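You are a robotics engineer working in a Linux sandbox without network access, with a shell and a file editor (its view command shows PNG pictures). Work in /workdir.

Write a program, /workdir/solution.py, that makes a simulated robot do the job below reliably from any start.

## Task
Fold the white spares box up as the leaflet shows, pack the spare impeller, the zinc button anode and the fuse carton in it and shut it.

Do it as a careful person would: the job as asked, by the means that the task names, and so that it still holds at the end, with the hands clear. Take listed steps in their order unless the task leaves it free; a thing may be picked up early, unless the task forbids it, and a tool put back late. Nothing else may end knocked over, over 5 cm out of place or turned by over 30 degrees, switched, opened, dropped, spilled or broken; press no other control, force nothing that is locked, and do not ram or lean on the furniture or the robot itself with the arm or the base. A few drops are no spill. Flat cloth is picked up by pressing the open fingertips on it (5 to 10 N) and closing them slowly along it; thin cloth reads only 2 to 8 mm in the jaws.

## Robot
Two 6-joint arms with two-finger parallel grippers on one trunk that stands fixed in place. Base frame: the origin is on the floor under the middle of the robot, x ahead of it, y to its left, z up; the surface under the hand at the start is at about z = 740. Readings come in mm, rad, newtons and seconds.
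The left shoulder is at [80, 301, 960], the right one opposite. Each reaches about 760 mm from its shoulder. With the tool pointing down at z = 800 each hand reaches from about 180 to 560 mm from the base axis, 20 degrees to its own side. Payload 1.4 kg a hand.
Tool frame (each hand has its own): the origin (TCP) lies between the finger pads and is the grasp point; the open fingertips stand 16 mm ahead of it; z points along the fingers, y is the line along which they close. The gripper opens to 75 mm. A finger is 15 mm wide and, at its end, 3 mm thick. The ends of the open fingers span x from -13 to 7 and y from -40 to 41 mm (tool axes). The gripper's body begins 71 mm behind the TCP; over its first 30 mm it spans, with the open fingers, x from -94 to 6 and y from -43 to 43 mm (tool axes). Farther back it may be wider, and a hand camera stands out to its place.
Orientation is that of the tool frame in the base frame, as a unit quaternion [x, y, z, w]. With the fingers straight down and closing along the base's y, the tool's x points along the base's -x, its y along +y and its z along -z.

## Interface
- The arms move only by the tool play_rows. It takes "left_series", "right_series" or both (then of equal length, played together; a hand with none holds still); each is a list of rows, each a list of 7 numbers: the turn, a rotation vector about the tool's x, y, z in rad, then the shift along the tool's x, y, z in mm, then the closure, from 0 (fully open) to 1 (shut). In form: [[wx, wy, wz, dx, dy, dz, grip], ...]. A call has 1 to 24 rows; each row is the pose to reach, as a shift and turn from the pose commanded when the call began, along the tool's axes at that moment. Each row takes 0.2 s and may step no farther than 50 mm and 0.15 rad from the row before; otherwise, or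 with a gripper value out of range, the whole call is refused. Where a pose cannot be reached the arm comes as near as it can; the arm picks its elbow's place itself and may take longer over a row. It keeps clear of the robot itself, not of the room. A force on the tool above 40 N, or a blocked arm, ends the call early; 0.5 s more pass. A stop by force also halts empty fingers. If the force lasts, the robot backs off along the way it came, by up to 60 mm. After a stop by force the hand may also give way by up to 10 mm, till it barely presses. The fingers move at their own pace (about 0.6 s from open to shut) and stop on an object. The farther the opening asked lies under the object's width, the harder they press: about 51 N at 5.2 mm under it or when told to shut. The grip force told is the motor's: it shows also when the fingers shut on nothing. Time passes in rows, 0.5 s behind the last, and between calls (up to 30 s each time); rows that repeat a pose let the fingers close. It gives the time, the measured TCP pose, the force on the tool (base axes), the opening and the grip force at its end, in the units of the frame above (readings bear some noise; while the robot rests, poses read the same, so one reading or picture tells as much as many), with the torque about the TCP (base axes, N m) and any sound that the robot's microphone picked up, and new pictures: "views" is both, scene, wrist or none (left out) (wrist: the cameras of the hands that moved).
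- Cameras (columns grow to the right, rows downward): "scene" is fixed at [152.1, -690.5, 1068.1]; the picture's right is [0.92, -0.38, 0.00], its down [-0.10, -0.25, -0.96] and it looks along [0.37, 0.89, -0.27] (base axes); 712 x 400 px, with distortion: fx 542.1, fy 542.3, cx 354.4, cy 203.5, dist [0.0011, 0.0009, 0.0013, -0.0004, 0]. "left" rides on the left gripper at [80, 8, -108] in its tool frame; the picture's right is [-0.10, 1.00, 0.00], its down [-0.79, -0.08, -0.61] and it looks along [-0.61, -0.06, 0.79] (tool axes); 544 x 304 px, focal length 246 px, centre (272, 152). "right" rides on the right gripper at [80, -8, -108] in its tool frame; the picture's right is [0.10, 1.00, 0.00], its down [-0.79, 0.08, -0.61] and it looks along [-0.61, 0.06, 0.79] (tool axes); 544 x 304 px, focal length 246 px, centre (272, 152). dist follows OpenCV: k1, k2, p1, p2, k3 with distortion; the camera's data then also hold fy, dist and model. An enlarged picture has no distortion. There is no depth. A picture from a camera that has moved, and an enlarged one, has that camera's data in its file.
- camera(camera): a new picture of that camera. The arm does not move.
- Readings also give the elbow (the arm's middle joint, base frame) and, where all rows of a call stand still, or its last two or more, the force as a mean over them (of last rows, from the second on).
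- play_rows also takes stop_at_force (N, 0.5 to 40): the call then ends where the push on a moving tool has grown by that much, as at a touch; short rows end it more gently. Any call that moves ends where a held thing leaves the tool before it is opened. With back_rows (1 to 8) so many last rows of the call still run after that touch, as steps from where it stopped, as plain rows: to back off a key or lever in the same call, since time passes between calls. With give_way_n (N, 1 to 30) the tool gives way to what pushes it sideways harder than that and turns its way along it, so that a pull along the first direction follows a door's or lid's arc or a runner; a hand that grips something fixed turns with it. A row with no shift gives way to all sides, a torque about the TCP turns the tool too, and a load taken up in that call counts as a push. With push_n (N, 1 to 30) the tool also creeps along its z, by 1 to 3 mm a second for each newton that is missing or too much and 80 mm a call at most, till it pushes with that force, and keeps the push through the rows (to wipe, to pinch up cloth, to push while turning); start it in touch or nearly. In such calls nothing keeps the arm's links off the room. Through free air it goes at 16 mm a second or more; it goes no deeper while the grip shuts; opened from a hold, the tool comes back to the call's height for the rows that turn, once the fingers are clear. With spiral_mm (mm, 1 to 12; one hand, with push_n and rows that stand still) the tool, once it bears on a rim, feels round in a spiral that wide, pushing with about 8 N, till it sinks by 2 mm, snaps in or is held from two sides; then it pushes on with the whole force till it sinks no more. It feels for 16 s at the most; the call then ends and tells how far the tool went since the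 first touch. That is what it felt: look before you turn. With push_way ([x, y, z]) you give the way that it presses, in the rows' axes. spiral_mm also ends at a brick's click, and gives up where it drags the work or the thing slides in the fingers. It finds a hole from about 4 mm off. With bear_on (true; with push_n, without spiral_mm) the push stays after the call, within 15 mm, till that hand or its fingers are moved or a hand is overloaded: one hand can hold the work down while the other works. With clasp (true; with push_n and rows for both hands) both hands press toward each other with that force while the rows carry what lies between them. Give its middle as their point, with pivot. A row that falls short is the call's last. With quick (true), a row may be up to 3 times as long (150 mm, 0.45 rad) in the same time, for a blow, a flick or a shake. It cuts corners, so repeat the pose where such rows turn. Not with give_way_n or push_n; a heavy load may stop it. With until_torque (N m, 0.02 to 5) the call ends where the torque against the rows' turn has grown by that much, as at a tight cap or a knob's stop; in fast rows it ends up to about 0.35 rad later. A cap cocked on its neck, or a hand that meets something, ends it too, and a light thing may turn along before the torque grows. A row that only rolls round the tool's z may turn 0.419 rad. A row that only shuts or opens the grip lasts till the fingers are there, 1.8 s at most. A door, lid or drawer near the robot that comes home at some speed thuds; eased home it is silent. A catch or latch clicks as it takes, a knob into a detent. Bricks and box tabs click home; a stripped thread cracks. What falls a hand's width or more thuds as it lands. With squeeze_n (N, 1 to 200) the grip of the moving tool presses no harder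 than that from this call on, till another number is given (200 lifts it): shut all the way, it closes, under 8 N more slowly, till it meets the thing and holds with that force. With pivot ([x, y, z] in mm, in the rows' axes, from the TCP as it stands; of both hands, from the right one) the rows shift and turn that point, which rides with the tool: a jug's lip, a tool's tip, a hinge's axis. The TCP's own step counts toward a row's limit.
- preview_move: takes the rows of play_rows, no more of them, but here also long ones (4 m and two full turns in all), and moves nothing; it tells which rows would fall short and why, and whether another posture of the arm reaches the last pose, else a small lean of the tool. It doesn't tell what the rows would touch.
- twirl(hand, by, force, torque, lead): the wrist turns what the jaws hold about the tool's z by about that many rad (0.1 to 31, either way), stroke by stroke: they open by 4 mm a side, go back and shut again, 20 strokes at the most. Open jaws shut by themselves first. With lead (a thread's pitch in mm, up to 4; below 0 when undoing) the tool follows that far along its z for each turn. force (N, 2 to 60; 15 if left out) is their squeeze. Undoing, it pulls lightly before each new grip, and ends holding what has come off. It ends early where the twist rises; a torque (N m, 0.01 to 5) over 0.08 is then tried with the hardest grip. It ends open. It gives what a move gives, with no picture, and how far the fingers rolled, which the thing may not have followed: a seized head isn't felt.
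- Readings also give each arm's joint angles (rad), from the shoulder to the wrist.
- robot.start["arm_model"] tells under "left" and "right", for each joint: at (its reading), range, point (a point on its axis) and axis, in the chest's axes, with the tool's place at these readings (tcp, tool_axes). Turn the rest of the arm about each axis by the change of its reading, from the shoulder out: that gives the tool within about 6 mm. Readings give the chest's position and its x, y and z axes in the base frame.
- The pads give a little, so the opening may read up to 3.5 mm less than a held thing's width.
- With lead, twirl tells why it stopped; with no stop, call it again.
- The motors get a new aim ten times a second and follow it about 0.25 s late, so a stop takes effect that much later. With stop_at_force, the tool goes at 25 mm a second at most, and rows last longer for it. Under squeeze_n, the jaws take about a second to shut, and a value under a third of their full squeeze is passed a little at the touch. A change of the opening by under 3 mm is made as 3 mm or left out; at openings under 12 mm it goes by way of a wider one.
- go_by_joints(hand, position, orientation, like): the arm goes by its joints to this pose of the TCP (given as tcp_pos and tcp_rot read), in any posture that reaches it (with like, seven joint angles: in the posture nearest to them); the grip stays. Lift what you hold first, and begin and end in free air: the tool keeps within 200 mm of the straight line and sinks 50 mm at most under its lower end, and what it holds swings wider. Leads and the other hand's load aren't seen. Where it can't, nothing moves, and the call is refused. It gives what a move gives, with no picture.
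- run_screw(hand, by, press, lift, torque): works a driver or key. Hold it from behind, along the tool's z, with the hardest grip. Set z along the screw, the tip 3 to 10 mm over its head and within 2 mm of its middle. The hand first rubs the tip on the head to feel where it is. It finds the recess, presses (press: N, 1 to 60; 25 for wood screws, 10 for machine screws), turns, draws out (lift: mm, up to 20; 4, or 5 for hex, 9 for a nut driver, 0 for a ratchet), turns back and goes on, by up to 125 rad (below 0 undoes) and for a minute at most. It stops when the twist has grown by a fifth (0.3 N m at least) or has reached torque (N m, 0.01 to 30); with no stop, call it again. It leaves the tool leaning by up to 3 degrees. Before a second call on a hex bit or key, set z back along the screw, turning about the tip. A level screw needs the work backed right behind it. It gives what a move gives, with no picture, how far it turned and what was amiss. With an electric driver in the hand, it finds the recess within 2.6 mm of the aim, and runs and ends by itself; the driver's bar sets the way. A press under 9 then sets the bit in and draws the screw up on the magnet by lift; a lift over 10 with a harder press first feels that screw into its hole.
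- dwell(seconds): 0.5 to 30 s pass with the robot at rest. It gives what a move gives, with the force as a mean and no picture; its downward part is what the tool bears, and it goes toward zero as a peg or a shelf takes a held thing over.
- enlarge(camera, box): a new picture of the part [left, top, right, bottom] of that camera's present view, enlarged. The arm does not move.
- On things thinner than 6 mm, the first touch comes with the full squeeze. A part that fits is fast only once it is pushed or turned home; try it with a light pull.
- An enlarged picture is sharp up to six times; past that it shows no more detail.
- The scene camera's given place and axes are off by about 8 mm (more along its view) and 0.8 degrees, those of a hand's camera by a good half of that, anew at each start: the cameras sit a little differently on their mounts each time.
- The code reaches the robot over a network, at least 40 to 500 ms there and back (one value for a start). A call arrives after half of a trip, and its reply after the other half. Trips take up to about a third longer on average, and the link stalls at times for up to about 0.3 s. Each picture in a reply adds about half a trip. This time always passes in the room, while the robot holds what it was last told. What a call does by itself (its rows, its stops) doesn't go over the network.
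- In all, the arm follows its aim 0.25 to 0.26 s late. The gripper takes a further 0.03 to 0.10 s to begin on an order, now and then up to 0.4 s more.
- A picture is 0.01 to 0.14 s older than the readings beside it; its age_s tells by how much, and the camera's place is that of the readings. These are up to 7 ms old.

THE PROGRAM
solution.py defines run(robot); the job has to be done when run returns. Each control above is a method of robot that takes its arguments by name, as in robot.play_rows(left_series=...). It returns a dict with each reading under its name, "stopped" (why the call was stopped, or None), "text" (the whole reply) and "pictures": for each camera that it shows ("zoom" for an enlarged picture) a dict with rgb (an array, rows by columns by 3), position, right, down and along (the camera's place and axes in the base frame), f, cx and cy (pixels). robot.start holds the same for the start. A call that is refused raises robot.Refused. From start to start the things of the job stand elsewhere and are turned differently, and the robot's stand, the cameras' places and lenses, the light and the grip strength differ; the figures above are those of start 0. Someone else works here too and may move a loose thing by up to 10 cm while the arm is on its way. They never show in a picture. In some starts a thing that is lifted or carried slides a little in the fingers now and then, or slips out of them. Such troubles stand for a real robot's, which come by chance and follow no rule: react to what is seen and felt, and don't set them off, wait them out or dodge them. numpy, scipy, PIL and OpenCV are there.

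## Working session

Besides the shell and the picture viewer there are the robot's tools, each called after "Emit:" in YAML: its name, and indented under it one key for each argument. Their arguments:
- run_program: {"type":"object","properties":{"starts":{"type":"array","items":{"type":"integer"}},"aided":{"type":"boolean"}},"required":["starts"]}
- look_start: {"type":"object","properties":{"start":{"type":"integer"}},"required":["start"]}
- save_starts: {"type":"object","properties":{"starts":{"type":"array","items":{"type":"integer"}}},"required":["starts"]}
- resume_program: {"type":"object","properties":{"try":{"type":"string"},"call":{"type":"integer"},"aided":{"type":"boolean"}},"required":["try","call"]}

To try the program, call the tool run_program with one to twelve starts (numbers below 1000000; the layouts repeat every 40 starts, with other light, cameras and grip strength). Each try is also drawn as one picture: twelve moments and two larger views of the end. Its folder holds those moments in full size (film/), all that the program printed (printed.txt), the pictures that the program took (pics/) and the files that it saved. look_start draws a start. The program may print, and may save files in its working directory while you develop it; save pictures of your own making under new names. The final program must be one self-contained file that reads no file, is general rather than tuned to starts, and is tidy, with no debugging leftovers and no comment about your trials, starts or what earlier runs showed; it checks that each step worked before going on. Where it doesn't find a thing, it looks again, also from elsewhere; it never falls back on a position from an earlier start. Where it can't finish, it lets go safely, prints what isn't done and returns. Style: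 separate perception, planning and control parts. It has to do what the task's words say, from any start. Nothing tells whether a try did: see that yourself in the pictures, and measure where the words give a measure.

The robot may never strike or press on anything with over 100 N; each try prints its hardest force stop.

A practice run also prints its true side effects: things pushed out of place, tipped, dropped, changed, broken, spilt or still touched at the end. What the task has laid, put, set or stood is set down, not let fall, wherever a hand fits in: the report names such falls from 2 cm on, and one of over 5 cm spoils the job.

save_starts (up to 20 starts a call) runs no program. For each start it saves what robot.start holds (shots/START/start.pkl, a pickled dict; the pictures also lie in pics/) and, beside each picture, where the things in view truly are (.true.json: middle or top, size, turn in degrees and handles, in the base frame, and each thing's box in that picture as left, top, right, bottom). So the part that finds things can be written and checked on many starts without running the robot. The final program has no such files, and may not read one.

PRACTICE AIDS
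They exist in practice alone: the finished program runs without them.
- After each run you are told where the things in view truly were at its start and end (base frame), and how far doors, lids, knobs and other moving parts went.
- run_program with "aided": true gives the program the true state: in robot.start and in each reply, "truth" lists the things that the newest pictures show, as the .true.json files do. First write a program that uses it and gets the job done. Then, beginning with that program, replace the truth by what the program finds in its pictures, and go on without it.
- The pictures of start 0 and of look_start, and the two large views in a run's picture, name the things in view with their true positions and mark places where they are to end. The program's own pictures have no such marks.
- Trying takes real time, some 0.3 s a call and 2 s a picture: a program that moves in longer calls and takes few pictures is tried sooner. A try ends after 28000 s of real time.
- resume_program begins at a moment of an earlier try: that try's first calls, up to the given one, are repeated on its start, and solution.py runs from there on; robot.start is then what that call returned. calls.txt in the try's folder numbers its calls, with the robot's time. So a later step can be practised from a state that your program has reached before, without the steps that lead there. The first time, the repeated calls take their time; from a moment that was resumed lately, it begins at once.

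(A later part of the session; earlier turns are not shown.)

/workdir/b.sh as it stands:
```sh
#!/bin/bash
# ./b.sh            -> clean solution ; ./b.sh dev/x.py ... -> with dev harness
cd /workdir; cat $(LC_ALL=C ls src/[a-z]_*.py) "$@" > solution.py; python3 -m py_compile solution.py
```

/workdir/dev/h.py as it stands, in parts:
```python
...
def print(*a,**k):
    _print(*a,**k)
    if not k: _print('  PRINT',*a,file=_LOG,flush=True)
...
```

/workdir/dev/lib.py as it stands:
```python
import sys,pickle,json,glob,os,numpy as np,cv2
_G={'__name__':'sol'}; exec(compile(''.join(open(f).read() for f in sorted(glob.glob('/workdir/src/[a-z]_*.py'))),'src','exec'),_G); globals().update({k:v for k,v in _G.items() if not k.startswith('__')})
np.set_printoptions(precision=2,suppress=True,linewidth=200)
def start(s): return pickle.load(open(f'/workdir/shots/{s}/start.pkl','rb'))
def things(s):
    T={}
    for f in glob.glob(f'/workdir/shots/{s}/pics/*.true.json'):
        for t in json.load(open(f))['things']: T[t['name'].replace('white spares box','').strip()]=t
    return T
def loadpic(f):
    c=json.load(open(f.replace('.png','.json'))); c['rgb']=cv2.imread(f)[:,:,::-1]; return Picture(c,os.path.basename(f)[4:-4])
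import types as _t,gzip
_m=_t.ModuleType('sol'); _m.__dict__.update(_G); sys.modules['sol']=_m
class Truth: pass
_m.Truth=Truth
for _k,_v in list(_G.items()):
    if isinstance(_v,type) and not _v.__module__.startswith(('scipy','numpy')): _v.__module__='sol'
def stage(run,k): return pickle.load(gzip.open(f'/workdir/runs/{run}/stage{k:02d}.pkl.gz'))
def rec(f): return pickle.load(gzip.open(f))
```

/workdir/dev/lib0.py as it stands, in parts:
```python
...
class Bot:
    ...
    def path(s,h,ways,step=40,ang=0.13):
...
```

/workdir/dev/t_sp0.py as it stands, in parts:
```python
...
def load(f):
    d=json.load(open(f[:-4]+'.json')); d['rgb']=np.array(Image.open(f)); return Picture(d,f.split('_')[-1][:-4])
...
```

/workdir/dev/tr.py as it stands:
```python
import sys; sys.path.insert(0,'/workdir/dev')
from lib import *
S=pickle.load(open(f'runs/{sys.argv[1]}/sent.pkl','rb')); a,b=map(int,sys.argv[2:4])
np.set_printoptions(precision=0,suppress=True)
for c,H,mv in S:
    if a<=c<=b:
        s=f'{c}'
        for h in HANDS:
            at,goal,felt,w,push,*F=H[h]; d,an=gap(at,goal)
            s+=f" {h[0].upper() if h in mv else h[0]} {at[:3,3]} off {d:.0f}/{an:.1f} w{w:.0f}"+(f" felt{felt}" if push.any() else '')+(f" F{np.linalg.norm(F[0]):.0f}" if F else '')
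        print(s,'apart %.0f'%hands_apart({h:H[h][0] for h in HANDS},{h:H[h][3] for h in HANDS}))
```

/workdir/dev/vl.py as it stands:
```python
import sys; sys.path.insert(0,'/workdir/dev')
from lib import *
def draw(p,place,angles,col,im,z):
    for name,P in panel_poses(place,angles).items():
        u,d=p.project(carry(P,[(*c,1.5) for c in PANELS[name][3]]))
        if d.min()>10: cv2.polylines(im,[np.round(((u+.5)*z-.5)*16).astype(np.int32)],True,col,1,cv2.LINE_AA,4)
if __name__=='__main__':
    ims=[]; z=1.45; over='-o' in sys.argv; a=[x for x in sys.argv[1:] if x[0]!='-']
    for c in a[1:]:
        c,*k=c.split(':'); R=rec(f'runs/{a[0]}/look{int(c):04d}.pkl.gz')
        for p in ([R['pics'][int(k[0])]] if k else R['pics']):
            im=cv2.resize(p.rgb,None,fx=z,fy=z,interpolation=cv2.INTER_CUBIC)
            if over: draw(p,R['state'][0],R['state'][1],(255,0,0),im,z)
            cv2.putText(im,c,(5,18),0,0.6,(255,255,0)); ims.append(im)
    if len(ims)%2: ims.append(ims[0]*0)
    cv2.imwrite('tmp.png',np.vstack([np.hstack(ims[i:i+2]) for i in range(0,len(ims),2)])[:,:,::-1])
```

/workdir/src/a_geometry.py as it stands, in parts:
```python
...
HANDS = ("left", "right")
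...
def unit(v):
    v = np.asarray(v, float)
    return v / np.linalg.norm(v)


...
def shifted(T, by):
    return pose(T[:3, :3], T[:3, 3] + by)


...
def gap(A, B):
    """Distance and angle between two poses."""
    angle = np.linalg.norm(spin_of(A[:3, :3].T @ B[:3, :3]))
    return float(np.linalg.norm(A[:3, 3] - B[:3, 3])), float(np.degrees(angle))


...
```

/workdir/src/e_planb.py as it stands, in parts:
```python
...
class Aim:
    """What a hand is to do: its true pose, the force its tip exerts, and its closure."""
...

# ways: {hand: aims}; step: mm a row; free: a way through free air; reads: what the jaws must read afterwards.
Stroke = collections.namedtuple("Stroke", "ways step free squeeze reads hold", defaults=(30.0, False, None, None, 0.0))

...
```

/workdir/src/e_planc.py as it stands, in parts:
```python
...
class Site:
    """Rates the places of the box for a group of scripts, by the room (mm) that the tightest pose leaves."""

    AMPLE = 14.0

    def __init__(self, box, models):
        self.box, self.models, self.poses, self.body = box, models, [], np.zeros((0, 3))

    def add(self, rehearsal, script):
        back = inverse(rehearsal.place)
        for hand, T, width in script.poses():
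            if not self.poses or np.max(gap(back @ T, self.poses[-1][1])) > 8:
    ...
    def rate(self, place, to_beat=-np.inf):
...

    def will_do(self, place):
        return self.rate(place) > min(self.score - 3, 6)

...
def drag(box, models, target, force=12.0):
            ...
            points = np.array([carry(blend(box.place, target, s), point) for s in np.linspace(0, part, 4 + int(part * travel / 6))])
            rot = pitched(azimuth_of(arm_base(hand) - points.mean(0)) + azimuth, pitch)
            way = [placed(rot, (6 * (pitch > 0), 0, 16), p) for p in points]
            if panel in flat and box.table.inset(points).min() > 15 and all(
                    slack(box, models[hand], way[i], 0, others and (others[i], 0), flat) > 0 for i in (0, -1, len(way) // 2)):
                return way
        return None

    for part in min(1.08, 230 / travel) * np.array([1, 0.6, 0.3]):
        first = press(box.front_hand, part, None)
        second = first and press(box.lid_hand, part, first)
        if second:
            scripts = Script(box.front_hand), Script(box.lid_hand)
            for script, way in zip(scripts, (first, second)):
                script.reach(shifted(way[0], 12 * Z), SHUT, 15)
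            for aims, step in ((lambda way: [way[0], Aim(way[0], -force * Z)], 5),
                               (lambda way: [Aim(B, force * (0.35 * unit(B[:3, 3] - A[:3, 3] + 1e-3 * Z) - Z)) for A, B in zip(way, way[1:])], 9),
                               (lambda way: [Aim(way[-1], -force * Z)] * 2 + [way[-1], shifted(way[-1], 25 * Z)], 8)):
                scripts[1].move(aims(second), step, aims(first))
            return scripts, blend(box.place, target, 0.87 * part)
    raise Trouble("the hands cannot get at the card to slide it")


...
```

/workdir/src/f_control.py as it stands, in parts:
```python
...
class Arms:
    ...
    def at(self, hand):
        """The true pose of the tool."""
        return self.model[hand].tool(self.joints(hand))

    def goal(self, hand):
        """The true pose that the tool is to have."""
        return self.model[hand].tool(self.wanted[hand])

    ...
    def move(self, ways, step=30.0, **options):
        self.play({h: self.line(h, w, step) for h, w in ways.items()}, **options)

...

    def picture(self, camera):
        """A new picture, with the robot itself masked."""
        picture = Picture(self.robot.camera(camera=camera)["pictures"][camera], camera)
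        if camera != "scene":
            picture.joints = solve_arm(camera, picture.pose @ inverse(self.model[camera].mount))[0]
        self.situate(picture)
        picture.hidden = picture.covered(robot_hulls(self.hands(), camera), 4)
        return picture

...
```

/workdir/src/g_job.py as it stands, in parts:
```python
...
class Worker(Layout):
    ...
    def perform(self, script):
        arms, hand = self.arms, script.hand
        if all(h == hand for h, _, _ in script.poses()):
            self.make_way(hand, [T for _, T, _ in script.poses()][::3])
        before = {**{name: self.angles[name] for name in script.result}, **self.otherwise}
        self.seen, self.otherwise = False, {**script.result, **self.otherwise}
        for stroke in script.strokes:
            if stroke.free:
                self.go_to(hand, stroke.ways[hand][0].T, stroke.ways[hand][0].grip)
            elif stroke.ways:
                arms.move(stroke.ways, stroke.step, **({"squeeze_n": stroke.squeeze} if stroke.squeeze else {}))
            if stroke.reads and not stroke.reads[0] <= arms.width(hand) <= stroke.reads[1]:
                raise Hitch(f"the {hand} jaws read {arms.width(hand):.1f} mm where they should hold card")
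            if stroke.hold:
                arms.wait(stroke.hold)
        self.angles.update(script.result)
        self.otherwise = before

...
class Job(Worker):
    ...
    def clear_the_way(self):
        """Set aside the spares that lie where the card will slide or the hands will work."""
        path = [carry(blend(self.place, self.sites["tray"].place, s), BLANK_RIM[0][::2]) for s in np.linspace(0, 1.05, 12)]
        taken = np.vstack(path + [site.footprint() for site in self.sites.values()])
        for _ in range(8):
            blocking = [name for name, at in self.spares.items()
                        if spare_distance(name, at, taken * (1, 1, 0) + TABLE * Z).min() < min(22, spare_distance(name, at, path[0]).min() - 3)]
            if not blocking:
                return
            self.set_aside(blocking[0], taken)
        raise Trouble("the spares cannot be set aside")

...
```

```bash
cd /workdir && cat > dev/ed.py <<'E'
class F:
    def __init__(s,p): s.p='/workdir/'+p; s.s=open(s.p).read()
    def rep(s,a,b):
        assert s.s.count(a)>=1,('missing',a); assert s.s.count(a)==1,('many',a); s.s=s.s.replace(a,b); return s
    def all(s,a,b):
        assert s.s.count(a)>=1,('missing',a); s.s=s.s.replace(a,b); return s
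    def cut(s,a,b,new):
        i=s.s.index(a); j=len(s.s) if b is None else s.s.index(b,i+1); s.s=s.s[:i]+new+s.s[j:]; return s
    def save(s): open(s.p,'w').write(s.s)
E
python3 - <<'E'
import sys; sys.path.insert(0,'dev'); from ed import F
F('src/e_planb.py').rep('''# ways: {hand: aims}; step: mm a row; free: a way through free air; reads: what the jaws must read afterwards.
Stroke = collections.namedtuple("Stroke", "ways step free squeeze reads hold", defaults=(30.0, False, None, None, 0.0))''',
'''# ways: {hand: aims}; step: mm a row; free: a way through free air; reads: what the jaws must read afterwards;
# hold: seconds to wait then; insist: push on sideways till the hands have got there.
Stroke = collections.namedtuple("Stroke", "ways step free squeeze reads hold insist", defaults=(30.0, False, None, None, 0.0, False))''').save()
F('src/e_planc.py').rep('''            for aims, step in ((lambda way: [way[0], Aim(way[0], -force * Z)], 5),
                               (lambda way: [Aim(B, force * (0.35 * unit(B[:3, 3] - A[:3, 3] + 1e-3 * Z) - Z)) for A, B in zip(way, way[1:])], 9),
                               (lambda way: [Aim(way[-1], -force * Z)] * 2 + [way[-1], shifted(way[-1], 25 * Z)], 8)):
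                scripts[1].move(aims(second), step, aims(first))
''','''            for aims, step, insist in (
                    (lambda way: [way[0], Aim(way[0], -force * Z)], 5, False),
                    (lambda way: [Aim(B, force * (0.35 * unit(B[:3, 3] - A[:3, 3] + 1e-3 * Z) - Z)) for A, B in zip(way, way[1:])], 9, True),
                    (lambda way: [Aim(way[-1], -force * Z)] * 2 + [way[-1], shifted(way[-1], 25 * Z)], 8, False)):
                scripts[1].move(aims(second), step, aims(first), insist=insist)
''').rep("AMPLE = 14.0","AMPLE = 24.0").rep('''    def will_do(self, place):
        return self.rate(place) > min(self.score - 3, 6)''','''    def will_do(self, place, earlier_tries):
        return self.rate(place) > min(self.score - 3, 6) - 1.5 * earlier_tries''').rep("min(1.08, 230 / travel)","min(1.15, 230 / travel)").save()
F('src/f_control.py').rep('''    def picture(self, camera):''','''    def catch_up(self, hands):
        """Push harder sideways while friction holds the hands back."""
        for _ in range(4):
            lags = {hand: (self.goal(hand) - self.at(hand))[:3, 3] * (1, 1, 0) for hand in hands}
            if max(map(np.linalg.norm, lags.values())) < 2.5:
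                return
            self.move({hand: [Aim(self.goal(hand), self.push[hand] + np.clip(0.2 * lag, -2, 2))] * 3 for hand, lag in lags.items()})

    def picture(self, camera):''').save()
F('src/g_job.py').rep('''            if stroke.reads and not''','''            if stroke.insist:
                arms.catch_up(stroke.ways)
            if stroke.reads and not''').rep('''        for _ in range(8):
            if site.will_do(self.place):''','''        for again in range(8):
            if site.will_do(self.place, again):''').save()
E
./b.sh dev/h.py && time python3 dev/mock2.py 35
```

```text
35 ok 15s c248 t400,40=24 a[408,293]>[470,360] c[,422,-425]>[,450,-520] {'3:arm': -18, '4:arm': -36, '5:arm': -30, '6:arm': -11, '7:arm': -20, '8:arm': -11, '9:arm': -25, '10:arm': -20, '11:arm': -36, '12:arm': -9, '12:noview': 0, '13:noview': 0, '14:noview': 0, '15:noview': 0, '19:noview': 0, '19:arm': -13}
real	0m15.828s
user	0m16.236s
sys	0m0.134s
```

Emit:
run_program:
  starts: [35]
  aided: true

```text
start 35: the program ran to its end; ended at 1657 s after 579 calls; force stops 1, the hardest at 40 N; side effects: spares box front is still touched; spares box inner is still touched; picture: runs/058_start35/film.png
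truly, at the start (base frame, mm): white spares box middle [354.0, 55.0, 741.0], turned -178.0 degrees; spare impeller middle [314.0, 360.0, 751.0], turned 137.0 degrees; white spares box inside top [354.0, 53.0, 743.0], turned -178.0 degrees; zinc button anode middle [408.0, 293.0, 750.0], turned 128.0 degrees; fuse carton middle [422.0, -425.0, 750.0], turned 141.0 degrees; white spares box right back ear middle [234.0, -52.0, 741.0], turned to 0.0 degrees (shut 90.0, open 0.0); white spares box right lid wing middle [248.0, -153.0, 741.0], turned to 0.0 degrees (shut 90.0, open 0.0); white spares box back wall middle [357.0, -48.0, 741.0], turned to -0.0 degrees (shut 90.0, open 0.0); white spares box lid middle [361.0, -146.0, 741.0], turned to 0.0 degrees (shut 90.0, open 0.0); white spares box right side middle [231.0, 51.0, 741.0], turned to -0.0 degrees (shut 90.0, open 0.0); white spares box inner wall middle [348.0, 217.0, 741.0], turned to -0.0 degrees (shut 90.0, open 0.0); white spares box wall top middle [349.0, 188.0, 741.0], turned to -0.0 degrees (shut 90.0, open 0.0); white spares box front wall middle [350.0, 158.0, 741.0], turned to -0.0 degrees (shut 90.0, open 0.0); white spares box right front ear middle [227.0, 153.0, 741.0], turned to -0.0 degrees (shut 90.0, open 0.0); white spares box lid flap middle [364.0, -240.0, 741.0], turned to 0.0 degrees (shut 90.0, open 0.0); white spares box left back ear middle [480.0, -43.0, 741.0], turned to 0.0 degrees (shut 90.0, open 0.0)
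truly, at the end (base frame, mm): white spares box middle [463.0, 100.0, 741.0], turned -174.0 degrees; spare impeller middle [417.0, 122.0, 754.0], turned 40.0 degrees; white spares box inside top [463.0, 98.0, 743.0], turned -174.0 degrees; zinc button anode middle [491.0, 130.0, 753.0], turned 71.0 degrees; fuse carton middle [456.0, 65.0, 753.0], turned -174.0 degrees; white spares box inner wall middle [456.0, 169.0, 769.0], turned to 92.4 degrees (shut 90.0, open 0.0); white spares box front wall middle [455.0, 176.0, 768.0], turned to 89.7 degrees (shut 90.0, open 0.0); white spares box wall top middle [455.0, 173.0, 795.0], turned to 88.2 degrees (shut 90.0, open 0.0); white spares box right side middle [367.0, 90.0, 768.0], turned to 89.1 degrees (shut 90.0, open 0.0); white spares box left side middle [559.0, 110.0, 768.0], turned to 89.1 degrees (shut 90.0, open 0.0); white spares box right back ear middle [403.0, 18.0, 768.0], turned to 87.4 degrees (shut 90.0, open 0.0); white spares box left back ear middle [538.0, 32.0, 768.0], turned to 86.9 degrees (shut 90.0, open 0.0); white spares box back wall middle [473.0, 5.0, 761.0], turned to 46.0 degrees (shut 90.0, open 0.0); white spares box lid middle [475.0, -17.0, 851.0], turned to 41.4 degrees (shut 90.0, open 0.0); white spares box right lid wing middle [381.0, -6.0, 855.0], turned to 88.6 degrees (shut 90.0, open 0.0); white spares box left lid wing middle [565.0, 13.0, 855.0], turned to 89.1 degrees (shut 90.0, open 0.0)
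truly, parts that move: white spares box right back ear turns from 90 (shut) to 0 (open) degrees: 0 at the start, -28 to 146.5 on the way, 87.4 at the end; white spares box right lid wing turns from 90 (shut) to 0 (open) degrees: 0 at the start, 0 to 148.7 on the way, 88.6 at the end; white spares box back wall turns from 90 (shut) to 0 (open) degrees: -0 at the start, -0.8 to 90.5 on the way, 46 at the end; white spares box lid turns from 90 (shut) to 0 (open) degrees: 0 at the start, -0.2 to 76.2 on the way, 41.4 at the end; white spares box right side turns from 90 (shut) to 0 (open) degrees: -0 at the start, -0 to 146.9 on the way, 89.1 at the end; white spares box inner wall turns from 90 (shut) to 0 (open) degrees: -0 at the start, -0 to 109.2 on the way, 92.4 at the end; white spares box wall top turns from 90 (shut) to 0 (open) degrees: -0 at the start, -0 to 98.2 on the way, 88.2 at the end; white spares box front wall turns from 90 (shut) to 0 (open) degrees: -0 at the start, -0.1 to 90.5 on the way, 89.7 at the end
A try failed, as the box is not to be made out
A try failed, as stopped in row 12 (right hand): the force on the tool passed its limit at 40 N (the readings are from after the stop); the commanded pose is now the measured one
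A try failed, as the lid does not stay shut
A try failed, as the box is not to be made out
FAILED shut the box 579 Trouble('all tries have failed')
```

```bash
cd /workdir && cut -c1-190 runs/058_start35/log.txt | grep -v "saved\|^ *\(File\|log(\|\^\|~\)" | sed -n '7,200p'
```

```text
  leaflet (610,-45,-10.0) table 0.0 [ 221.7 -655.5] [861.7 644.5] tray (400,40,180.0)=24 | lid (358,0,180.0)=24 | wing+ (456,120,180.0)=24 | wing- (456,120,162.0)=24 | flap (456,120,-174.0)=
STAGE 1 lay the flat box within reach call 51 clock 106 09:26:19
  spares 53 r carton(413,-430,141.0) err[1.8 1. ]
  spares 55 r carton(414,-431,141.8) err[ 3.3 -0. ]
  grasp carton 59 ('right', '(412,-429,141.8)', 0, '->', '(447,-499,152.9)', 44.8)
  spares 67 l anode(402,289,0.0) err[-1.5  1.9]
  spares 72 l anode(405,288,0.0) err[2.  0.4]
  grasp anode 76 ('left', '(402,289,152.9)', 0, '->', '(467,360,-171.7)', 47.0)
  look 85 l1 (347,50,-178.5) mis 0.66 d0.9  [1s] err(0.1,-0.9,-0.0) 
  script drag 85-89 w0.0
  script drag 89-101 w0.0
  look 104 l1 (399,41,179.6) mis 0.66 d0.8  [1s] err(-2.2,-1.5,-0.1) 
  calibrate left 104-121 (397,40,179.8) true (404,45,-179.8) misfit 0.89 tips True
  calibrate right 121-137 (398,40,179.9) true (404,45,-179.8) misfit 0.85 tips True
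STAGE 2 raise the sides call 137 clock 280 09:27:35
  script hold_floor 137-142 w0.0
   hold reads [ 0.9  1.3 22.9] -> [ 0.9  1.3 22.9] push [  0.   0. -22.]
  look 144 l1 (398,39,179.8) mis 0.64 d0.9 s-=0 [1s] err(-0.9,0.3,-0.1) s-:0/0
  script raise_side 144-159 w25.7
  PRINT A try failed, as the box is not to be made out
  look 164 l1 (396,39,179.4) mis 0.58 d0.9 s-=82 fE-=0 [2s] err(0.8,-0.8,-0.4) s-:82/82 fE-:0/-0
STAGE 3 raise the sides call 164 clock 372 09:28:33
  script hold_floor 164-171 w0.0
   hold reads [-0.2  1.  18.4] -> [-0.2  1.  18.4] push [  0.   0. -22.]
  look 173 l1 (393,38,179.4) mis 0.59 d0.9 s+=0 [1s] err(3.8,0.4,-0.4) s+:0/0
  script raise_side 173-187 w25.4
  look 189 l1 (396,39,178.6) mis 0.71 d0.9 s+=81 [2s] err(2.8,0.1,-0.2) s+:81/80
STAGE 4 raise the sides call 189 clock 455 09:29:26
  script hold_floor 190-197 w0.0
   hold reads [ 1.3  0.7 23.7] -> [ 1.3  0.7 23.7] push [  0.   0. -22.]
  look 202 l2 (395,40,178.9) mis 1.06 d0.6 s-=72 [5s] err(4.6,-1.1,0.1) s-:72/82
  script press_side 202-210 w0.0
  look 212 l1 (400,39,179.2) mis 0.79 d1.0 s-=87 [2s] err(-0.8,-0.4,0.4) s-:87/88
STAGE 5 raise the sides call 212 clock 525 09:30:07
  script press_side 212-219 w0.0
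  look 221 l1 (400,40,178.6) mis 0.62 d0.8 s+=87 [2s] err(-0.6,-1.3,-0.2) s+:87/88
STAGE 6 fold the front ears in call 221 clock 560 09:30:28
  script hold_floor 222-228 w0.0
   hold reads [ 0.9  0.6 17.2] -> [ 0.9  0.6 17.2] push [  0.   0. -18.]
  look 230 l1 (399,40,178.6) mis 0.67 d0.9 fE-=-3 [2s] err(0.3,-0.7,-0.1) fE-:-3/-4
  script fold_ear 230-239 w20.2
  look 241 l1 (398,40,179.2) mis 0.59 d0.9 fE-=87 [2s] err(0.8,-0.7,0.4) fE-:87/87
STAGE 7 fold the front ears in call 241 clock 615 09:31:05
  script fold_ear 241-250 w20.2
  look 252 l1 (400,40,179.2) mis 0.68 d0.9 fE+=87 [2s] err(-0.9,-1.0,0.4) fE+:87/87
STAGE 8 fold the back ears in call 252 clock 656 09:31:31
  script hold_floor 253-259 w0.0
   hold reads [ 0.1 -0.2 18.5] -> [ 0.1 -0.2 18.5] push [  0.   0. -18.]
  look 262 r1 (402,40,178.5) mis 0.55 d0.9 bE-=-15 [2s] err(-2.5,-1.2,-0.2) bE-:-15/-15
  script fold_ear 262-272 w20.5
  look 274 r1 (398,40,179.0) mis 0.62 d0.8 bE-=87 [2s] err(0.7,-1.1,0.3) bE-:87/87
STAGE 9 fold the back ears in call 274 clock 723 09:32:18
  script fold_ear 274-282 w20.5
  look 284 r1 (398,41,178.8) mis 0.70 d0.8 bE+=87 [2s] err(0.8,-1.9,0.1) bE+:87/88
STAGE 10 raise the front wall call 284 clock 766 09:32:48
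  script hold_floor 285-292 w0.0
   hold reads [ 1.1  1.6 18.9] -> [ 1.1  1.6 18.9] push [  0.   0. -22.]
  look 294 l1 (396,37,178.5) mis 0.71 d0.8 f=0 [2s] err(3.3,1.4,-0.3) f:0/0
  script raise_front 294-304 w40.0
  look 306 l1 (397,38,178.7) mis 0.77 d0.8 f=40 [2s] err(2.2,0.3,-0.0) f:40/38
STAGE 11 lock the inner wall call 306 clock 816 09:33:20
  script roll_over 306-313 w27.8
  script squeeze_wall 313-316 w17.8
   TEXT 317 stopped in row 4 (left hand): the held thing left the tool; the commanded pose is now the measured one
   TEXT 318 stopped in row 1 (left hand): the held thing left the tool; the commanded pose is now the measured one
  script squeeze_wall 316-321 w18.6
  script squeeze_wall 321-324 w18.6
   TEXT 325 stopped in row 4 (left hand): the held thing left the tool; the commanded pose is now the measured one
  script squeeze_wall 324-328 w18.6
   TEXT 329 stopped in row 12 (right hand): the force on the tool passed its limit at 40 N 
  script push_inner_wall 328-329 w32.4
  PRINT A try failed, as stopped in row 12 (right hand): the force on the tool passed its limit at 40 N (the readings are from after the stop); the commanded pose is now the measured one
  look 347 l4 (397,51,178.0) mis 0.53 d1.8 f=91 top=81 in=99 [17s] err(1.0,-0.7,-0.1) f:91/90 top:81/79 in:99/100 fE-:86/90
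  script hold_floor 347-353 w0.0
   hold reads [ 2.3  0.4 20.8] -> [ 2.3  0.4 20.8] push [  0.   0. -22.]
  look 361 l4 (397,49,177.7) mis 0.59 d3.4 top=81 in=99 [14s] err(1.5,0.8,-0.4) top:81/79 in:99/100
  script roll_over 361-369 w29.4
   TEXT 370 heard: click, click
  script squeeze_wall 369-372 w18.6
  look 377 l2 (398,50,178.0) mis 0.70 d0.6  [5s] err(-0.2,-0.3,-0.0) top:85/80
  script press_wall_top 377-383 w0.0
  look 391 l4 (398,49,177.7) mis 0.91 d2.2 top=92 in=97 [16s] err(-0.0,0.9,-0.3) top:92/90 in:97/90
STAGE 12 raise the back wall and the lid call 391 clock 1084 09:36:37
  script hold_front 392-399 w8.6
   hold reads [-0.5  1.7  7.8] -> [-0.5  1.7  7.8] push [ 0.  0. -8.]
  look 402 r1 (354,2,179.4) mis 0.61 d0.9  [2s] err(1.8,-0.7,-0.1) in:97/91
  script raise_lid 402-414 w30.0
  look 416 r1 (352,0,179.1) mis 0.73 d0.9 b=37 [2s] err(1.0,-0.4,-0.3) in:97/91 b:37/40 fE+:86/90 fE-:86/90
STAGE 13 fold the wings call 416 clock 1164 09:37:39
  look 421 r1 (452,116,178.6) mis 0.69 d1.0  [2s] err(2.2,-0.3,-0.2) top:93/90 in:97/91 lid:8/4 fE+:85/90 fE-:86/90
  script fold_wing 421-430 w22.1
  look 433 r1 (453,116,178.7) mis 0.67 d1.0 w+=90 [2s] err(1.8,-0.6,0.3) in:97/91 fE+:85/90 w+:90/89 fE-:86/90
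STAGE 14 fold the wings call 433 clock 1233 09:38:32
  look 438 r1 (458,120,162.7) mis 1.00 d0.9  [2s] err(1.6,0.2,-0.0) top:93/90 in:97/91 fE+:85/90 fE-:86/90
  script fold_wing 438-448 w22.1
  look 452 r2 (459,121,162.5) mis 1.23 d0.6 w-=89 [5s] err(0.8,-1.5,0.1) top:93/90 in:97/91 flap:0/-5 fE+:85/90 fE-:86/90 w-:89/90
STAGE 15 fold the flap call 452 clock 1302 09:39:27
  look 457 r1 (455,120,-173.9) mis 0.81 d0.9  [2s] err(0.7,0.7,0.1) top:94/90 in:97/91 fE+:85/90 fE-:86/90
  script fold_flap 457-466 w26.2
  look 468 r1 (454,119,-174.1) mis 0.66 d0.9 flap=74 [2s] err(0.7,0.3,0.1) in:97/91 flap:74/73 fE+:85/90 fE-:86/90
STAGE 16 pack the impeller call 468 clock 1363 09:40:18
  spares 471 l impeller(310,357,0.0) err[0.2 2.1]
  spares 477 l impeller(310,357,0.0) err[0.2 2.1]
  grasp impeller 481 ('left', '(307,356,-167.2)', 0, '->', '(413,145,95.9)', 47.5)
  look 489 l1 (454,120,-174.2) mis 0.92 d0.8  [2s] err(1.0,-1.5,-0.3) in:96/90
STAGE 17 pack the anode call 489 clock 1408 09:40:42
  spares 491 l anode(467,360,0.0) err[-1.8  2.5]
  spares 496 l anode(468,359,0.0) err[-0.8  1. ]
  grasp anode 500 ('left', '(465,359,-171.8)', 0, '->', '(489,154,95.8)', 47.2)
  look 508 l1 (454,121,-174.2) mis 0.99 d1.0  [2s] err(1.5,-1.7,-0.3) in:95/90
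STAGE 18 pack the carton call 508 clock 1444 09:41:00
  spares 510 r carton(448,-500,151.5) err[-2.1 -0.6]
  spares 516 r carton(451,-502,151.5) err[ 0.9 -2.1]
  grasp carton 520 ('right', '(446,-499,151.5)', 20, '->', '(451,89,-174.2)', 44.8)
  look 528 r1 (453,120,-174.4) mis 0.93 d0.8  [2s] err(1.8,-1.4,-0.5) 
STAGE 19 shut the box call 528 clock 1489 09:41:20
  script hold_front 528-536 w8.6
   hold reads [ 1.3 -0.5  8.1] -> [ 1.3 -0.5  8.1] push [ 0.  0. -8.]
  look 538 r1 (454,120,-174.8) mis 0.68 d0.9 b=30 lid=4 flap=75 [2s] err(0.4,1.5,-0.3) lid:4/4
  script stand_lid_up 538-543 w74.8
  script tuck_flap 544-555 w0.0
  look 568 l2 (454,98,-174.5) mis 0.80 d0.7 lid=37 flap=98 [7s] err(2.2,-0.2,-0.0) b:51/46 lid:37/42 flap:98/73 w-:84/89
  PRINT A try failed, as the lid does not stay shut
  look 574 l1 (452,95,-174.0) mis 1.25 d0.8  [2s] err(5.0,2.7,0.5) lid:37/42 flap:98/73 s-:84/89 w-:85/89
  script hold_front 574-579 w8.6
   hold reads [-1.9  0.7  8.6] -> [-1.9  0.7  8.6] push [ 0.  0. -8.]
  PRINT A try failed, as the box is not to be made out
  PRINT FAILED shut the box 579 Trouble('all tries have failed')
FAILED shut the box Traceback (most recent call last):
    raise Trouble("all tries have failed")
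sol.Trouble: all tries have failed
```

View /workdir/runs/058_start35/film.png

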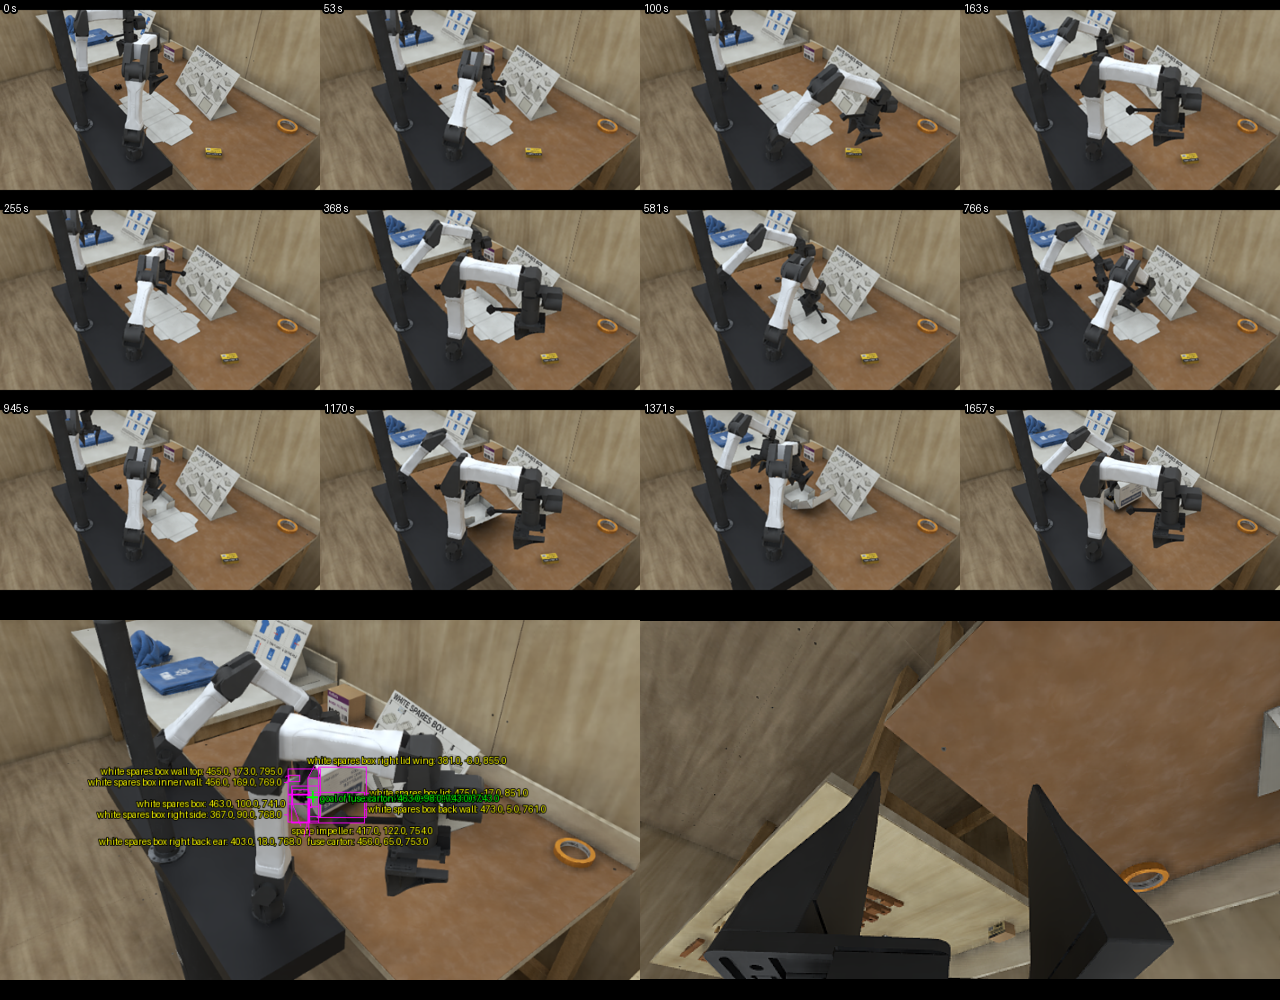

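```bash
cd /workdir && python3 dev/tr.py 058_start35 292 330 | cut -c1-200; python3 dev/tr.py 058_start35 536 566 | cut -c1-200
```

```text
292 l [400. 157. 771.] off 3/0.5 w0 F1 R [392. -31. 752.] off 12/2.9 w0 felt[ -0.   1. -22.] F19 apart 94
293 L [306. 137. 845.] off 3/0.6 w75 F1 r [392. -31. 752.] off 12/2.8 w0 felt[ -0.   1. -22.] F20 apart 101
295 L [403. 220. 793.] off 2/0.3 w40 F1 r [392. -31. 752.] off 12/2.8 w0 felt[ -0.   1. -22.] F19 apart 172
296 L [400. 219. 792.] off 2/0.4 w40 F1 r [392. -31. 752.] off 12/2.8 w0 felt[ -0.   1. -22.] F20 apart 172
297 L [399. 220. 792.] off 2/0.4 w40 F1 r [392. -31. 752.] off 12/2.8 w0 felt[ -0.   1. -22.] F20 apart 172
298 L [399. 220. 793.] off 1/0.2 w40 F1 r [392. -31. 752.] off 12/2.8 w0 felt[ -0.   1. -22.] F19 apart 172
299 L [398. 215. 771.] off 4/0.7 w40 F3 r [392. -31. 752.] off 12/2.8 w0 felt[ -0.   1. -22.] F20 apart 168
300 L [398. 204. 759.] off 2/0.7 w41 felt[-0. -6. -1.] F8 r [392. -31. 752.] off 12/2.8 w0 felt[ -0.   1. -22.] F20 apart 159
301 L [398. 193. 799.] off 7/0.5 w40 felt[-0. -6.  1.] F6 r [392. -31. 752.] off 12/2.9 w0 felt[ -0.   1. -22.] F21 apart 141
302 L [397. 177. 833.] off 8/0.8 w40 felt[ 0. -3.  1.] F4 r [392. -32. 752.] off 13/3.0 w0 felt[ -0.   1. -22.] F20 apart 139
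303 L [396. 106. 856.] off 3/0.7 w40 felt[-0. -2.  0.] F3 r [392. -32. 752.] off 12/3.1 w0 felt[ -0.   1. -22.] F20 apart 69
304 L [398. 170. 878.] off 3/0.8 w40 F2 r [392. -32. 752.] off 12/3.1 w0 felt[ -0.   1. -22.] F19 apart 133
305 L [335. 131. 875.] off 3/1.0 w75 F2 r [392. -32. 752.] off 12/3.1 w0 felt[ -0.   1. -22.] F21 apart 88
307 L [400. 269. 868.] off 3/0.8 w60 F1 r [392. -32. 752.] off 12/3.1 w0 felt[ -0.   1. -22.] F19 apart 221
308 L [402. 269. 866.] off 1/0.4 w60 F2 r [392. -32. 752.] off 12/3.1 w0 felt[ -0.   1. -22.] F20 apart 221
309 L [402. 257. 845.] off 3/0.5 w60 F1 r [392. -32. 752.] off 12/3.1 w0 felt[ -0.   1. -22.] F20 apart 208
310 L [402. 142. 846.] off 3/0.5 w60 felt[ 0. -3. -1.] F3 r [392. -32. 752.] off 12/3.1 w0 felt[ -0.   1. -22.] F20 apart 95
311 L [400.  96. 811.] off 6/0.5 w57 felt[-0.  1. -4.] F3 r [392. -32. 751.] off 13/3.1 w0 felt[ -0.   1. -22.] F20 apart 42
312 L [400.  97. 783.] off 3/0.3 w43 felt[-0.  0. -7.] F5 r [392. -32. 751.] off 13/3.1 w0 felt[ -0.   1. -22.] F20 apart 46
313 L [400. 102. 777.] off 11/0.6 w28 F3 r [392. -32. 751.] off 13/3.1 w0 felt[ -0.   1. -22.] F21 apart 47
314 L [400. 108. 777.] off 12/1.8 w14 F7 r [392. -32. 751.] off 13/3.2 w0 felt[ -0.   1. -22.] F21 apart 55
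316 L [401. 111. 774.] off 9/0.9 w18 F2 r [392. -32. 751.] off 13/3.2 w0 felt[ -0.   1. -22.] F20 apart 57
317 L [401. 110. 773.] off 8/1.0 w10 felt[ 0.  0. -4.] F4 r [399. -24. 761.] off 3/0.9 w0 felt[  0.   1. -24.] F2 apart 52
318 L [401. 110. 771.] off 1/0.2 w10 felt[ 0.  0. -1.] F0 R [399. -25. 760.] off 1/0.7 w0 felt[-0.  1. -6.] F1 apart 52
319 L [401. 109. 770.] off 6/0.7 w8 felt[-0. -0. -4.] F8 R [393. -31. 752.] off 11/3.0 w0 felt[ -1.  -0. -19.] F18 apart 54
321 L [400. 109. 765.] off 2/0.2 w19 F2 r [393. -32. 752.] off 12/3.1 w0 felt[ -1.   0. -20.] F19 apart 54
322 L [400. 110. 764.] off 2/0.4 w8 felt[ 0. -0. -2.] F3 r [393. -32. 752.] off 12/3.0 w0 felt[ -1.   0. -20.] F20 apart 54
324 L [401. 109. 764.] off 3/0.4 w19 F2 r [393. -32. 752.] off 12/3.0 w0 felt[ -1.   0. -20.] F19 apart 54
325 L [401. 110. 765.] off 3/0.6 w8 felt[-0. -0. -3.] F0 r [400. -23. 760.] off 3/0.6 w0 felt[ -0.   0. -22.] F2 apart 48
326 L [402. 110. 764.] off 3/0.5 w8 felt[-0. -0. -1.] F3 R [392. -31. 751.] off 12/2.8 w0 felt[ -1.   0. -20.] F21 apart 54
328 L [399. 110. 764.] off 1/0.3 w19 F1 r [392. -31. 751.] off 12/2.8 w0 felt[ -1.   0. -20.] F22 apart 55
329 L [398. 133. 764.] off 12/1.6 w32 felt[ 0. 14.  2.] F2 r [397. -16. 760.] off 8/1.5 w0 felt[ -1.  -2. -19.] F1 apart 63
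330 L [396. 135. 808.] off 4/2.2 w54 F1 r [395. -20. 758.] off 5/1.2 w0 F2 apart 62
536 L [440. 194. 776.] off 6/0.3 w9 felt[-0.  0. -7.] F8 r [ 209. -495. 1040.] off 7/0.7 w75 F1 apart 483
537 l [440. 194. 776.] off 6/0.4 w9 felt[-0.  0. -7.] F8 R [367.   7. 894.] off 10/0.9 w75 F2 apart 65
539 l [440. 194. 776.] off 6/0.4 w9 felt[-0.  0. -7.] F9 R [ 485. -172.  829.] off 8/0.8 w75 F3 apart 286
540 l [440. 194. 776.] off 6/0.4 w9 felt[-0.  0. -7.] F8 R [ 483. -173.  825.] off 3/0.3 w75 F1 apart 287
541 l [440. 194. 776.] off 6/0.4 w9 felt[-0.  0. -7.] F8 R [ 481. -173.  822.] off 1/0.1 w75 F1 apart 286
542 l [440. 194. 776.] off 6/0.4 w9 felt[-0.  0. -7.] F9 R [ 473. -153.  804.] off 6/1.3 w75 F5 apart 267
543 l [440. 194. 776.] off 6/0.4 w9 felt[-0.  0. -7.] F8 R [459.  24. 900.] off 5/0.8 w75 felt[ 0.  1. -1.] F1 apart 100
544 L [440. 195. 831.] off 6/0.3 w26 F1 r [459.  24. 900.] off 5/0.7 w75 felt[ 0.  1. -1.] F2 apart 89
545 L [439. 244. 853.] off 4/0.5 w0 F1 r [459.  24. 900.] off 5/0.7 w75 felt[ 0.  1. -1.] F3 apart 142
546 L [440. 243. 854.] off 4/0.4 w0 F2 r [459.  24. 900.] off 5/0.7 w75 felt[ 0.  1. -1.] F3 apart 141
547 L [443. 243. 851.] off 0/0.4 w0 F2 r [459.  24. 900.] off 5/0.7 w75 felt[ 0.  1. -1.] F2 apart 140
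548 l [443. 243. 851.] off 0/0.4 w0 F1 R [455.  68. 831.] off 26/3.7 w74 felt[ 1.  2. -8.] F11 apart 120
549 L [445. 215. 838.] off 5/0.8 w0 F3 R [455.  71. 830.] off 21/3.4 w74 felt[ 0.  2. -8.] F8 apart 83
550 L [446. 200. 825.] off 6/0.9 w0 felt[ 0. -2. -0.] F2 R [455.  71. 830.] off 21/3.2 w74 felt[ 0.  2. -6.] F8 apart 64
551 L [447. 190. 821.] off 9/0.8 w0 felt[-0. -2.  1.] F3 R [455.  71. 831.] off 21/3.3 w74 felt[ 0.  2. -7.] F7 apart 54
552 L [448. 186. 818.] off 11/2.0 w0 felt[ 1. -2.  0.] F2 R [455.  72. 829.] off 23/2.9 w74 felt[ 1.  4. -9.] F10 apart 52
553 L [448. 185. 813.] off 14/3.0 w0 felt[ 1. -1.  0.] F3 R [455.  72. 828.] off 26/2.5 w74 felt[  1.   5. -11.] F13 apart 50
554 L [448. 185. 812.] off 15/3.1 w0 felt[ 0. -1.  1.] F2 R [456.  72. 828.] off 30/2.5 w74 felt[  1.   5. -11.] F15 apart 51
555 L [445. 225. 837.] off 3/0.4 w0 F1 r [456.  72. 828.] off 30/2.5 w74 felt[  1.   5. -11.] F15 apart 92
556 L [444. 203. 811.] off 32/7.7 w0 felt[ 2. -6. -8.] F12 r [457.  68. 827.] off 28/2.7 w74 felt[  1.   6. -12.] F16 apart 35
557 l [446. 186. 808.] off 16/4.2 w0 felt[ 1. -3. -5.] F6 R [454.  34. 829.] off 8/2.0 w75 F6 apart 54
559 L [448. 175. 858.] off 7/2.3 w0 F1 r [455.  32. 832.] off 7/2.1 w75 F2 apart 60
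561 l [448. 174. 859.] off 5/1.9 w0 F1 R [ 429. -382.  974.] off 3/0.8 w75 F2 apart 447
562 l [448. 173. 859.] off 5/1.8 w0 F0 R [ 208. -493. 1032.] off 4/0.8 w75 F2 apart 473
563 L [352. 102. 852.] off 3/0.4 w75 F1 r [ 208. -493. 1031.] off 4/0.9 w75 F1 apart 355
565 L [ 220.  492. 1033.] off 2/0.3 w75 F2 r [ 208. -493. 1032.] off 4/0.8 w75 F1 apart 508
566 l [ 220.  492. 1033.] off 2/0.3 w75 F1 R [ 484. -203. 1209.] off 5/0.7 w75 F1 apart 459
```

```bash
cd /workdir && cat dev/e12.py | head -90; cat dev/e13.py
```

```text
def on_lid(j,back,lid,s,lean,force=0.0,off=0.0,ahead=0.0):
    P=j.panel('lid',back=back,lid=lid); rot=j.tilt(-j.u,0,-lean)
    tip=(0,(OPENING/2+1.5)*np.sign(rot[:,1]@j.v),16)
    return Aim(placed(rot,tip,carry(P,(0,HALF_Y+WALL+s,-1-off))),force*P[:3,2]+ahead*j.v,OPEN)
def on_flap(j,lid,flap,r=28,force=0.0,off=0.0):
    P=j.panel('flap',back=90,lid=lid,flap=flap)
    return Aim(placed(j.tilt(j.v,0,38),(-6,0,16),carry(P,(0,HALF_Y+WALL+LID+r,-off))),force*P[:3,2],SHUT)
def run(robot):
    j=resume(robot,'/workdir/runs/043_start35/packed.pkl'); F,L=j.front_hand,j.lid_hand; a=j.arms
    j.angles.update(back=23,lid=16)
    step(j,'hold',j.hold_front)
    j.angles.update(back=23,lid=16)
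    def p1():
        j.touching=('lid','front','top','inner')
        A=on_lid(j,23,16,126,48,off=14); j.reach(L,A.T,OPEN); both(j,'start')
        a.move({L:[on_lid(j,b,l,s,48,1.5) for b,l,s in((30,16,126),(45,17,126),(60,18,126),(75,19,126),(90,20,124))]},10); both(j,'up')
        j.angles.update(back=90,lid=20)
        T=a.goal(F); a.move({F:[T,Aim(T,grip=closure(26)),T,T,shifted(T,45*Z),shifted(T,60*Z+45*j.v)]},12)
        j.travel(F,a.model[F].joints_for(shifted(on_flap(j,68,74).T,35*j.v+15*Z))[0],SHUT); both(j,'free')
    step(j,'p1',p1,save='p1')
    def p2():
        for l,s,lean in((35,100,45),(50,78,40),(60,64,36),(68,58,35)):
            a.move({L:[on_lid(j,90,l,s,lean,255/s)]},6); both(j,l)
        j.angles.update(back=90,lid=68)
    step(j,'p2',p2,save='p2')
    def p3():
        j.touching=('lid','flap','back','top','inner')
        a.move({F:[on_flap(j,68,74,off=6)]},8)
        for l,k,f in((68,85,6),(68,97,7),(68,108,8),(72,106,8),(76,103,8)):
            A=on_flap(j,l,k,force=f)
            a.move({F:[A,A],L:[on_lid(j,90,l,58,35,4.4,ahead=f)]},4); both(j,(l,k))
        T=a.goal(F); a.move({F:[Aim(shifted(T,8*j.v+6*Z)),shifted(T,25*j.v+30*Z)],L:[on_lid(j,90,77,58,35,5,ahead=2)]},6); both(j,'off')
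    step(j,'p3',p3,save='p3')
    def p4():
        T=placed(j.tilt(j.v,0,25),(6,0,16),j.spot(0,50,56))
        a.move({F:[shifted(T,50*Z+10*j.v),shifted(T,36*Z),Aim(shifted(T,15*Z),-5*Z),Aim(T,-6*Z),Aim(T,-12*Z)]},6); both(j,'pressed')
        a.move({L:[shifted(a.goal(L),30*Z-30*j.v)]},10); both(j,'L off')
        a.robot.dwell(seconds=15)
        a.move({F:[T,shifted(T,50*Z)]},5); both(j,'F off')
        a.robot.dwell(seconds=25); both(j,'later')
    step(j,'p4',p4,save='p4')
def on_lid(j,back,lid,s,lean,force=0.0,off=0.0,ahead=0.0):
    P=j.panel('lid',back=back,lid=lid); rot=j.tilt(-j.u,0,-lean)
    tip=(0,(OPENING/2+1.5)*np.sign(rot[:,1]@j.v),16)
    return Aim(placed(rot,tip,carry(P,(0,HALF_Y+WALL+s,-1-off))),force*P[:3,2]+ahead*j.v,OPEN)
def on_flap(j,lid,flap,r=28,force=0.0,off=0.0):
    P=j.panel('flap',back=90,lid=lid,flap=flap)
    return Aim(placed(j.tilt(j.v,0,38),(-6,0,16),carry(P,(0,HALF_Y+WALL+LID+r,-off))),force*P[:3,2],SHUT)
def run(robot):
    j=resume(robot,'/workdir/runs/044_start35/p2.pkl'); F,L=j.front_hand,j.lid_hand; a=j.arms
    def p3():
        j.touching=('lid','flap','back','top','inner')
        a.settle(F)
        a.move({F:[on_flap(j,66,74,33,off=8)],L:[on_lid(j,90,68,62,31,5.5,ahead=1)]},8); both(j,'near')
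        for l,k,r,f,fl in((67,90,33,2.5,5),(67,104,33,3.5,5),(72,103,30,4,6),(77,101,24,4.5,7),(81,98,16,4.5,8)):
            A=on_flap(j,l,k,r,force=f)
            a.move({F:[A,A],L:[on_lid(j,90,l,62,31,fl,ahead=2)]},4); both(j,(l,k))
        T=a.goal(F); a.move({F:[Aim(shifted(T,8*j.v+6*Z)),shifted(T,25*j.v+30*Z)]},6); both(j,'off')
        for l,fl in((86,9),(90,11)):
            a.move({L:[on_lid(j,90,l,62,31,fl,ahead=2)]},4); both(j,l)
    step(j,'p3',p3,save='p3')
    def p4():
        T=placed(j.tilt(j.v,0,25),(6,0,16),j.spot(0,50,56))
        a.move({F:[shifted(T,50*Z+10*j.v),shifted(T,16*Z),Aim(T,-6*Z),Aim(T,-10*Z)]},6); both(j,'pressed')
        a.move({L:[shifted(a.goal(L),30*Z-30*j.v)]},10); both(j,'L off')
        a.robot.dwell(seconds=15)
        a.move({F:[T,shifted(T,50*Z)]},5); both(j,'F off')
        a.robot.dwell(seconds=25); both(j,'later')
    step(j,'p4',p4,save='p4')
```

```bash
cd /workdir && cat > dev/tr2.py <<'E'
import sys; sys.path.insert(0,'/workdir/dev')
from lib import *
S=pickle.load(open(f'runs/{sys.argv[1]}/sent.pkl','rb')); a,b=map(int,sys.argv[2:4])
np.set_printoptions(precision=0,suppress=True)
for c,H,mv in S:
    if a<=c<=b:
        s=f'{c}'
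        for h in (HANDS if '-b' in sys.argv else mv):
            at,goal,felt,w,push,*F=H[h]; d,an=gap(at,goal)
            s+=f" {h[0].upper() if h in mv else h[0]} {at[:3,3]} d{at[:3,3]-goal[:3,3]} w{w:.1f} push{push} felt{felt}"
        print(s.replace('.]',']').replace('. ',' '))
E
python3 dev/tr2.py 058_start35 542 559; ls runs/058_start35/film; python3 dev/vl.py 058_start35 538 568 -o
```

```text
542 R [ 473 -153  804] d[-6  1 -2] w74.8 push[0 0 0] felt[ 0  0 -0]
543 R [459  24 900] d[-4  4 -0] w74.8 push[-0  1 -0] felt[ 0  1 -1]
544 L [440 195 831] d[-5  2  3] w25.7 push[0 0 0] felt[0 0 2]
545 L [439 244 853] d[-4  1  2] w0.0 push[0 0 0] felt[ 0 -0 -0]
546 L [440 243 854] d[-3  0  3] w0.0 push[0 0 0] felt[ 0 -0 -0]
547 L [443 243 851] d[ 0  0 -0] w0.0 push[0 0 0] felt[-0  0  0]
548 R [455  68 831] d[-5 13 22] w74.5 push[-0  2 -4] felt[ 1  2 -8]
549 L [445 215 838] d[-0 -1 -4] w0.0 push[0 0 0] felt[ 0 -0 -0] R [455  71 830] d[-5 13 16] w74.5 push[-0  3 -5] felt[ 0  2 -8]
550 L [446 200 825] d[-0 -4 -5] w0.0 push[ 0 -2 -1] felt[ 0 -2 -0] R [455  71 830] d[-5 13 16] w74.5 push[-0  4 -5] felt[ 0  2 -6]
551 L [447 190 821] d[ 0 -6 -6] w0.0 push[ 0 -3 -1] felt[-0 -2  1] R [455  71 831] d[-4 14 16] w74.5 push[-0  4 -5] felt[ 0  2 -7]
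552 L [448 186 818] d[  1 -11  -0] w0.0 push[ 0 -4 -0] felt[ 1 -2  0] R [455  72 829] d[-5 12 19] w74.5 push[-0  4 -6] felt[ 1  4 -9]
553 L [448 185 813] d[  1 -14   2] w0.0 push[ 0 -4 -0] felt[ 1 -1  0] R [455  72 828] d[-4 11 23] w74.2 push[-0  4 -7] felt[  1   5 -11]
554 L [448 185 812] d[  2 -15   2] w0.0 push[ 0 -4 -0] felt[ 0 -1  1] R [456  72 828] d[-3 10 28] w74.2 push[-0  3 -6] felt[  1   5 -11]
555 L [445 225 837] d[ 1 -1 -3] w0.0 push[0 0 0] felt[-0  1  3]
556 L [444 203 811] d[-5 32 -2] w0.0 push[ 0  0 -3] felt[ 2 -6 -8]
557 R [454  34 829] d[-7  2 -2] w74.8 push[0 0 0] felt[ 1 -1  0]
559 L [448 175 858] d[-2  4 -5] w0.0 push[0 0 0] felt[-0 -1  3]
00_0s.png
01_53s.png
02_100s.png
03_163s.png
04_255s.png
05_368s.png
06_581s.png
07_766s.png
08_945s.png
09_1170s.png
10_1371s.png
11_1657s.png
```

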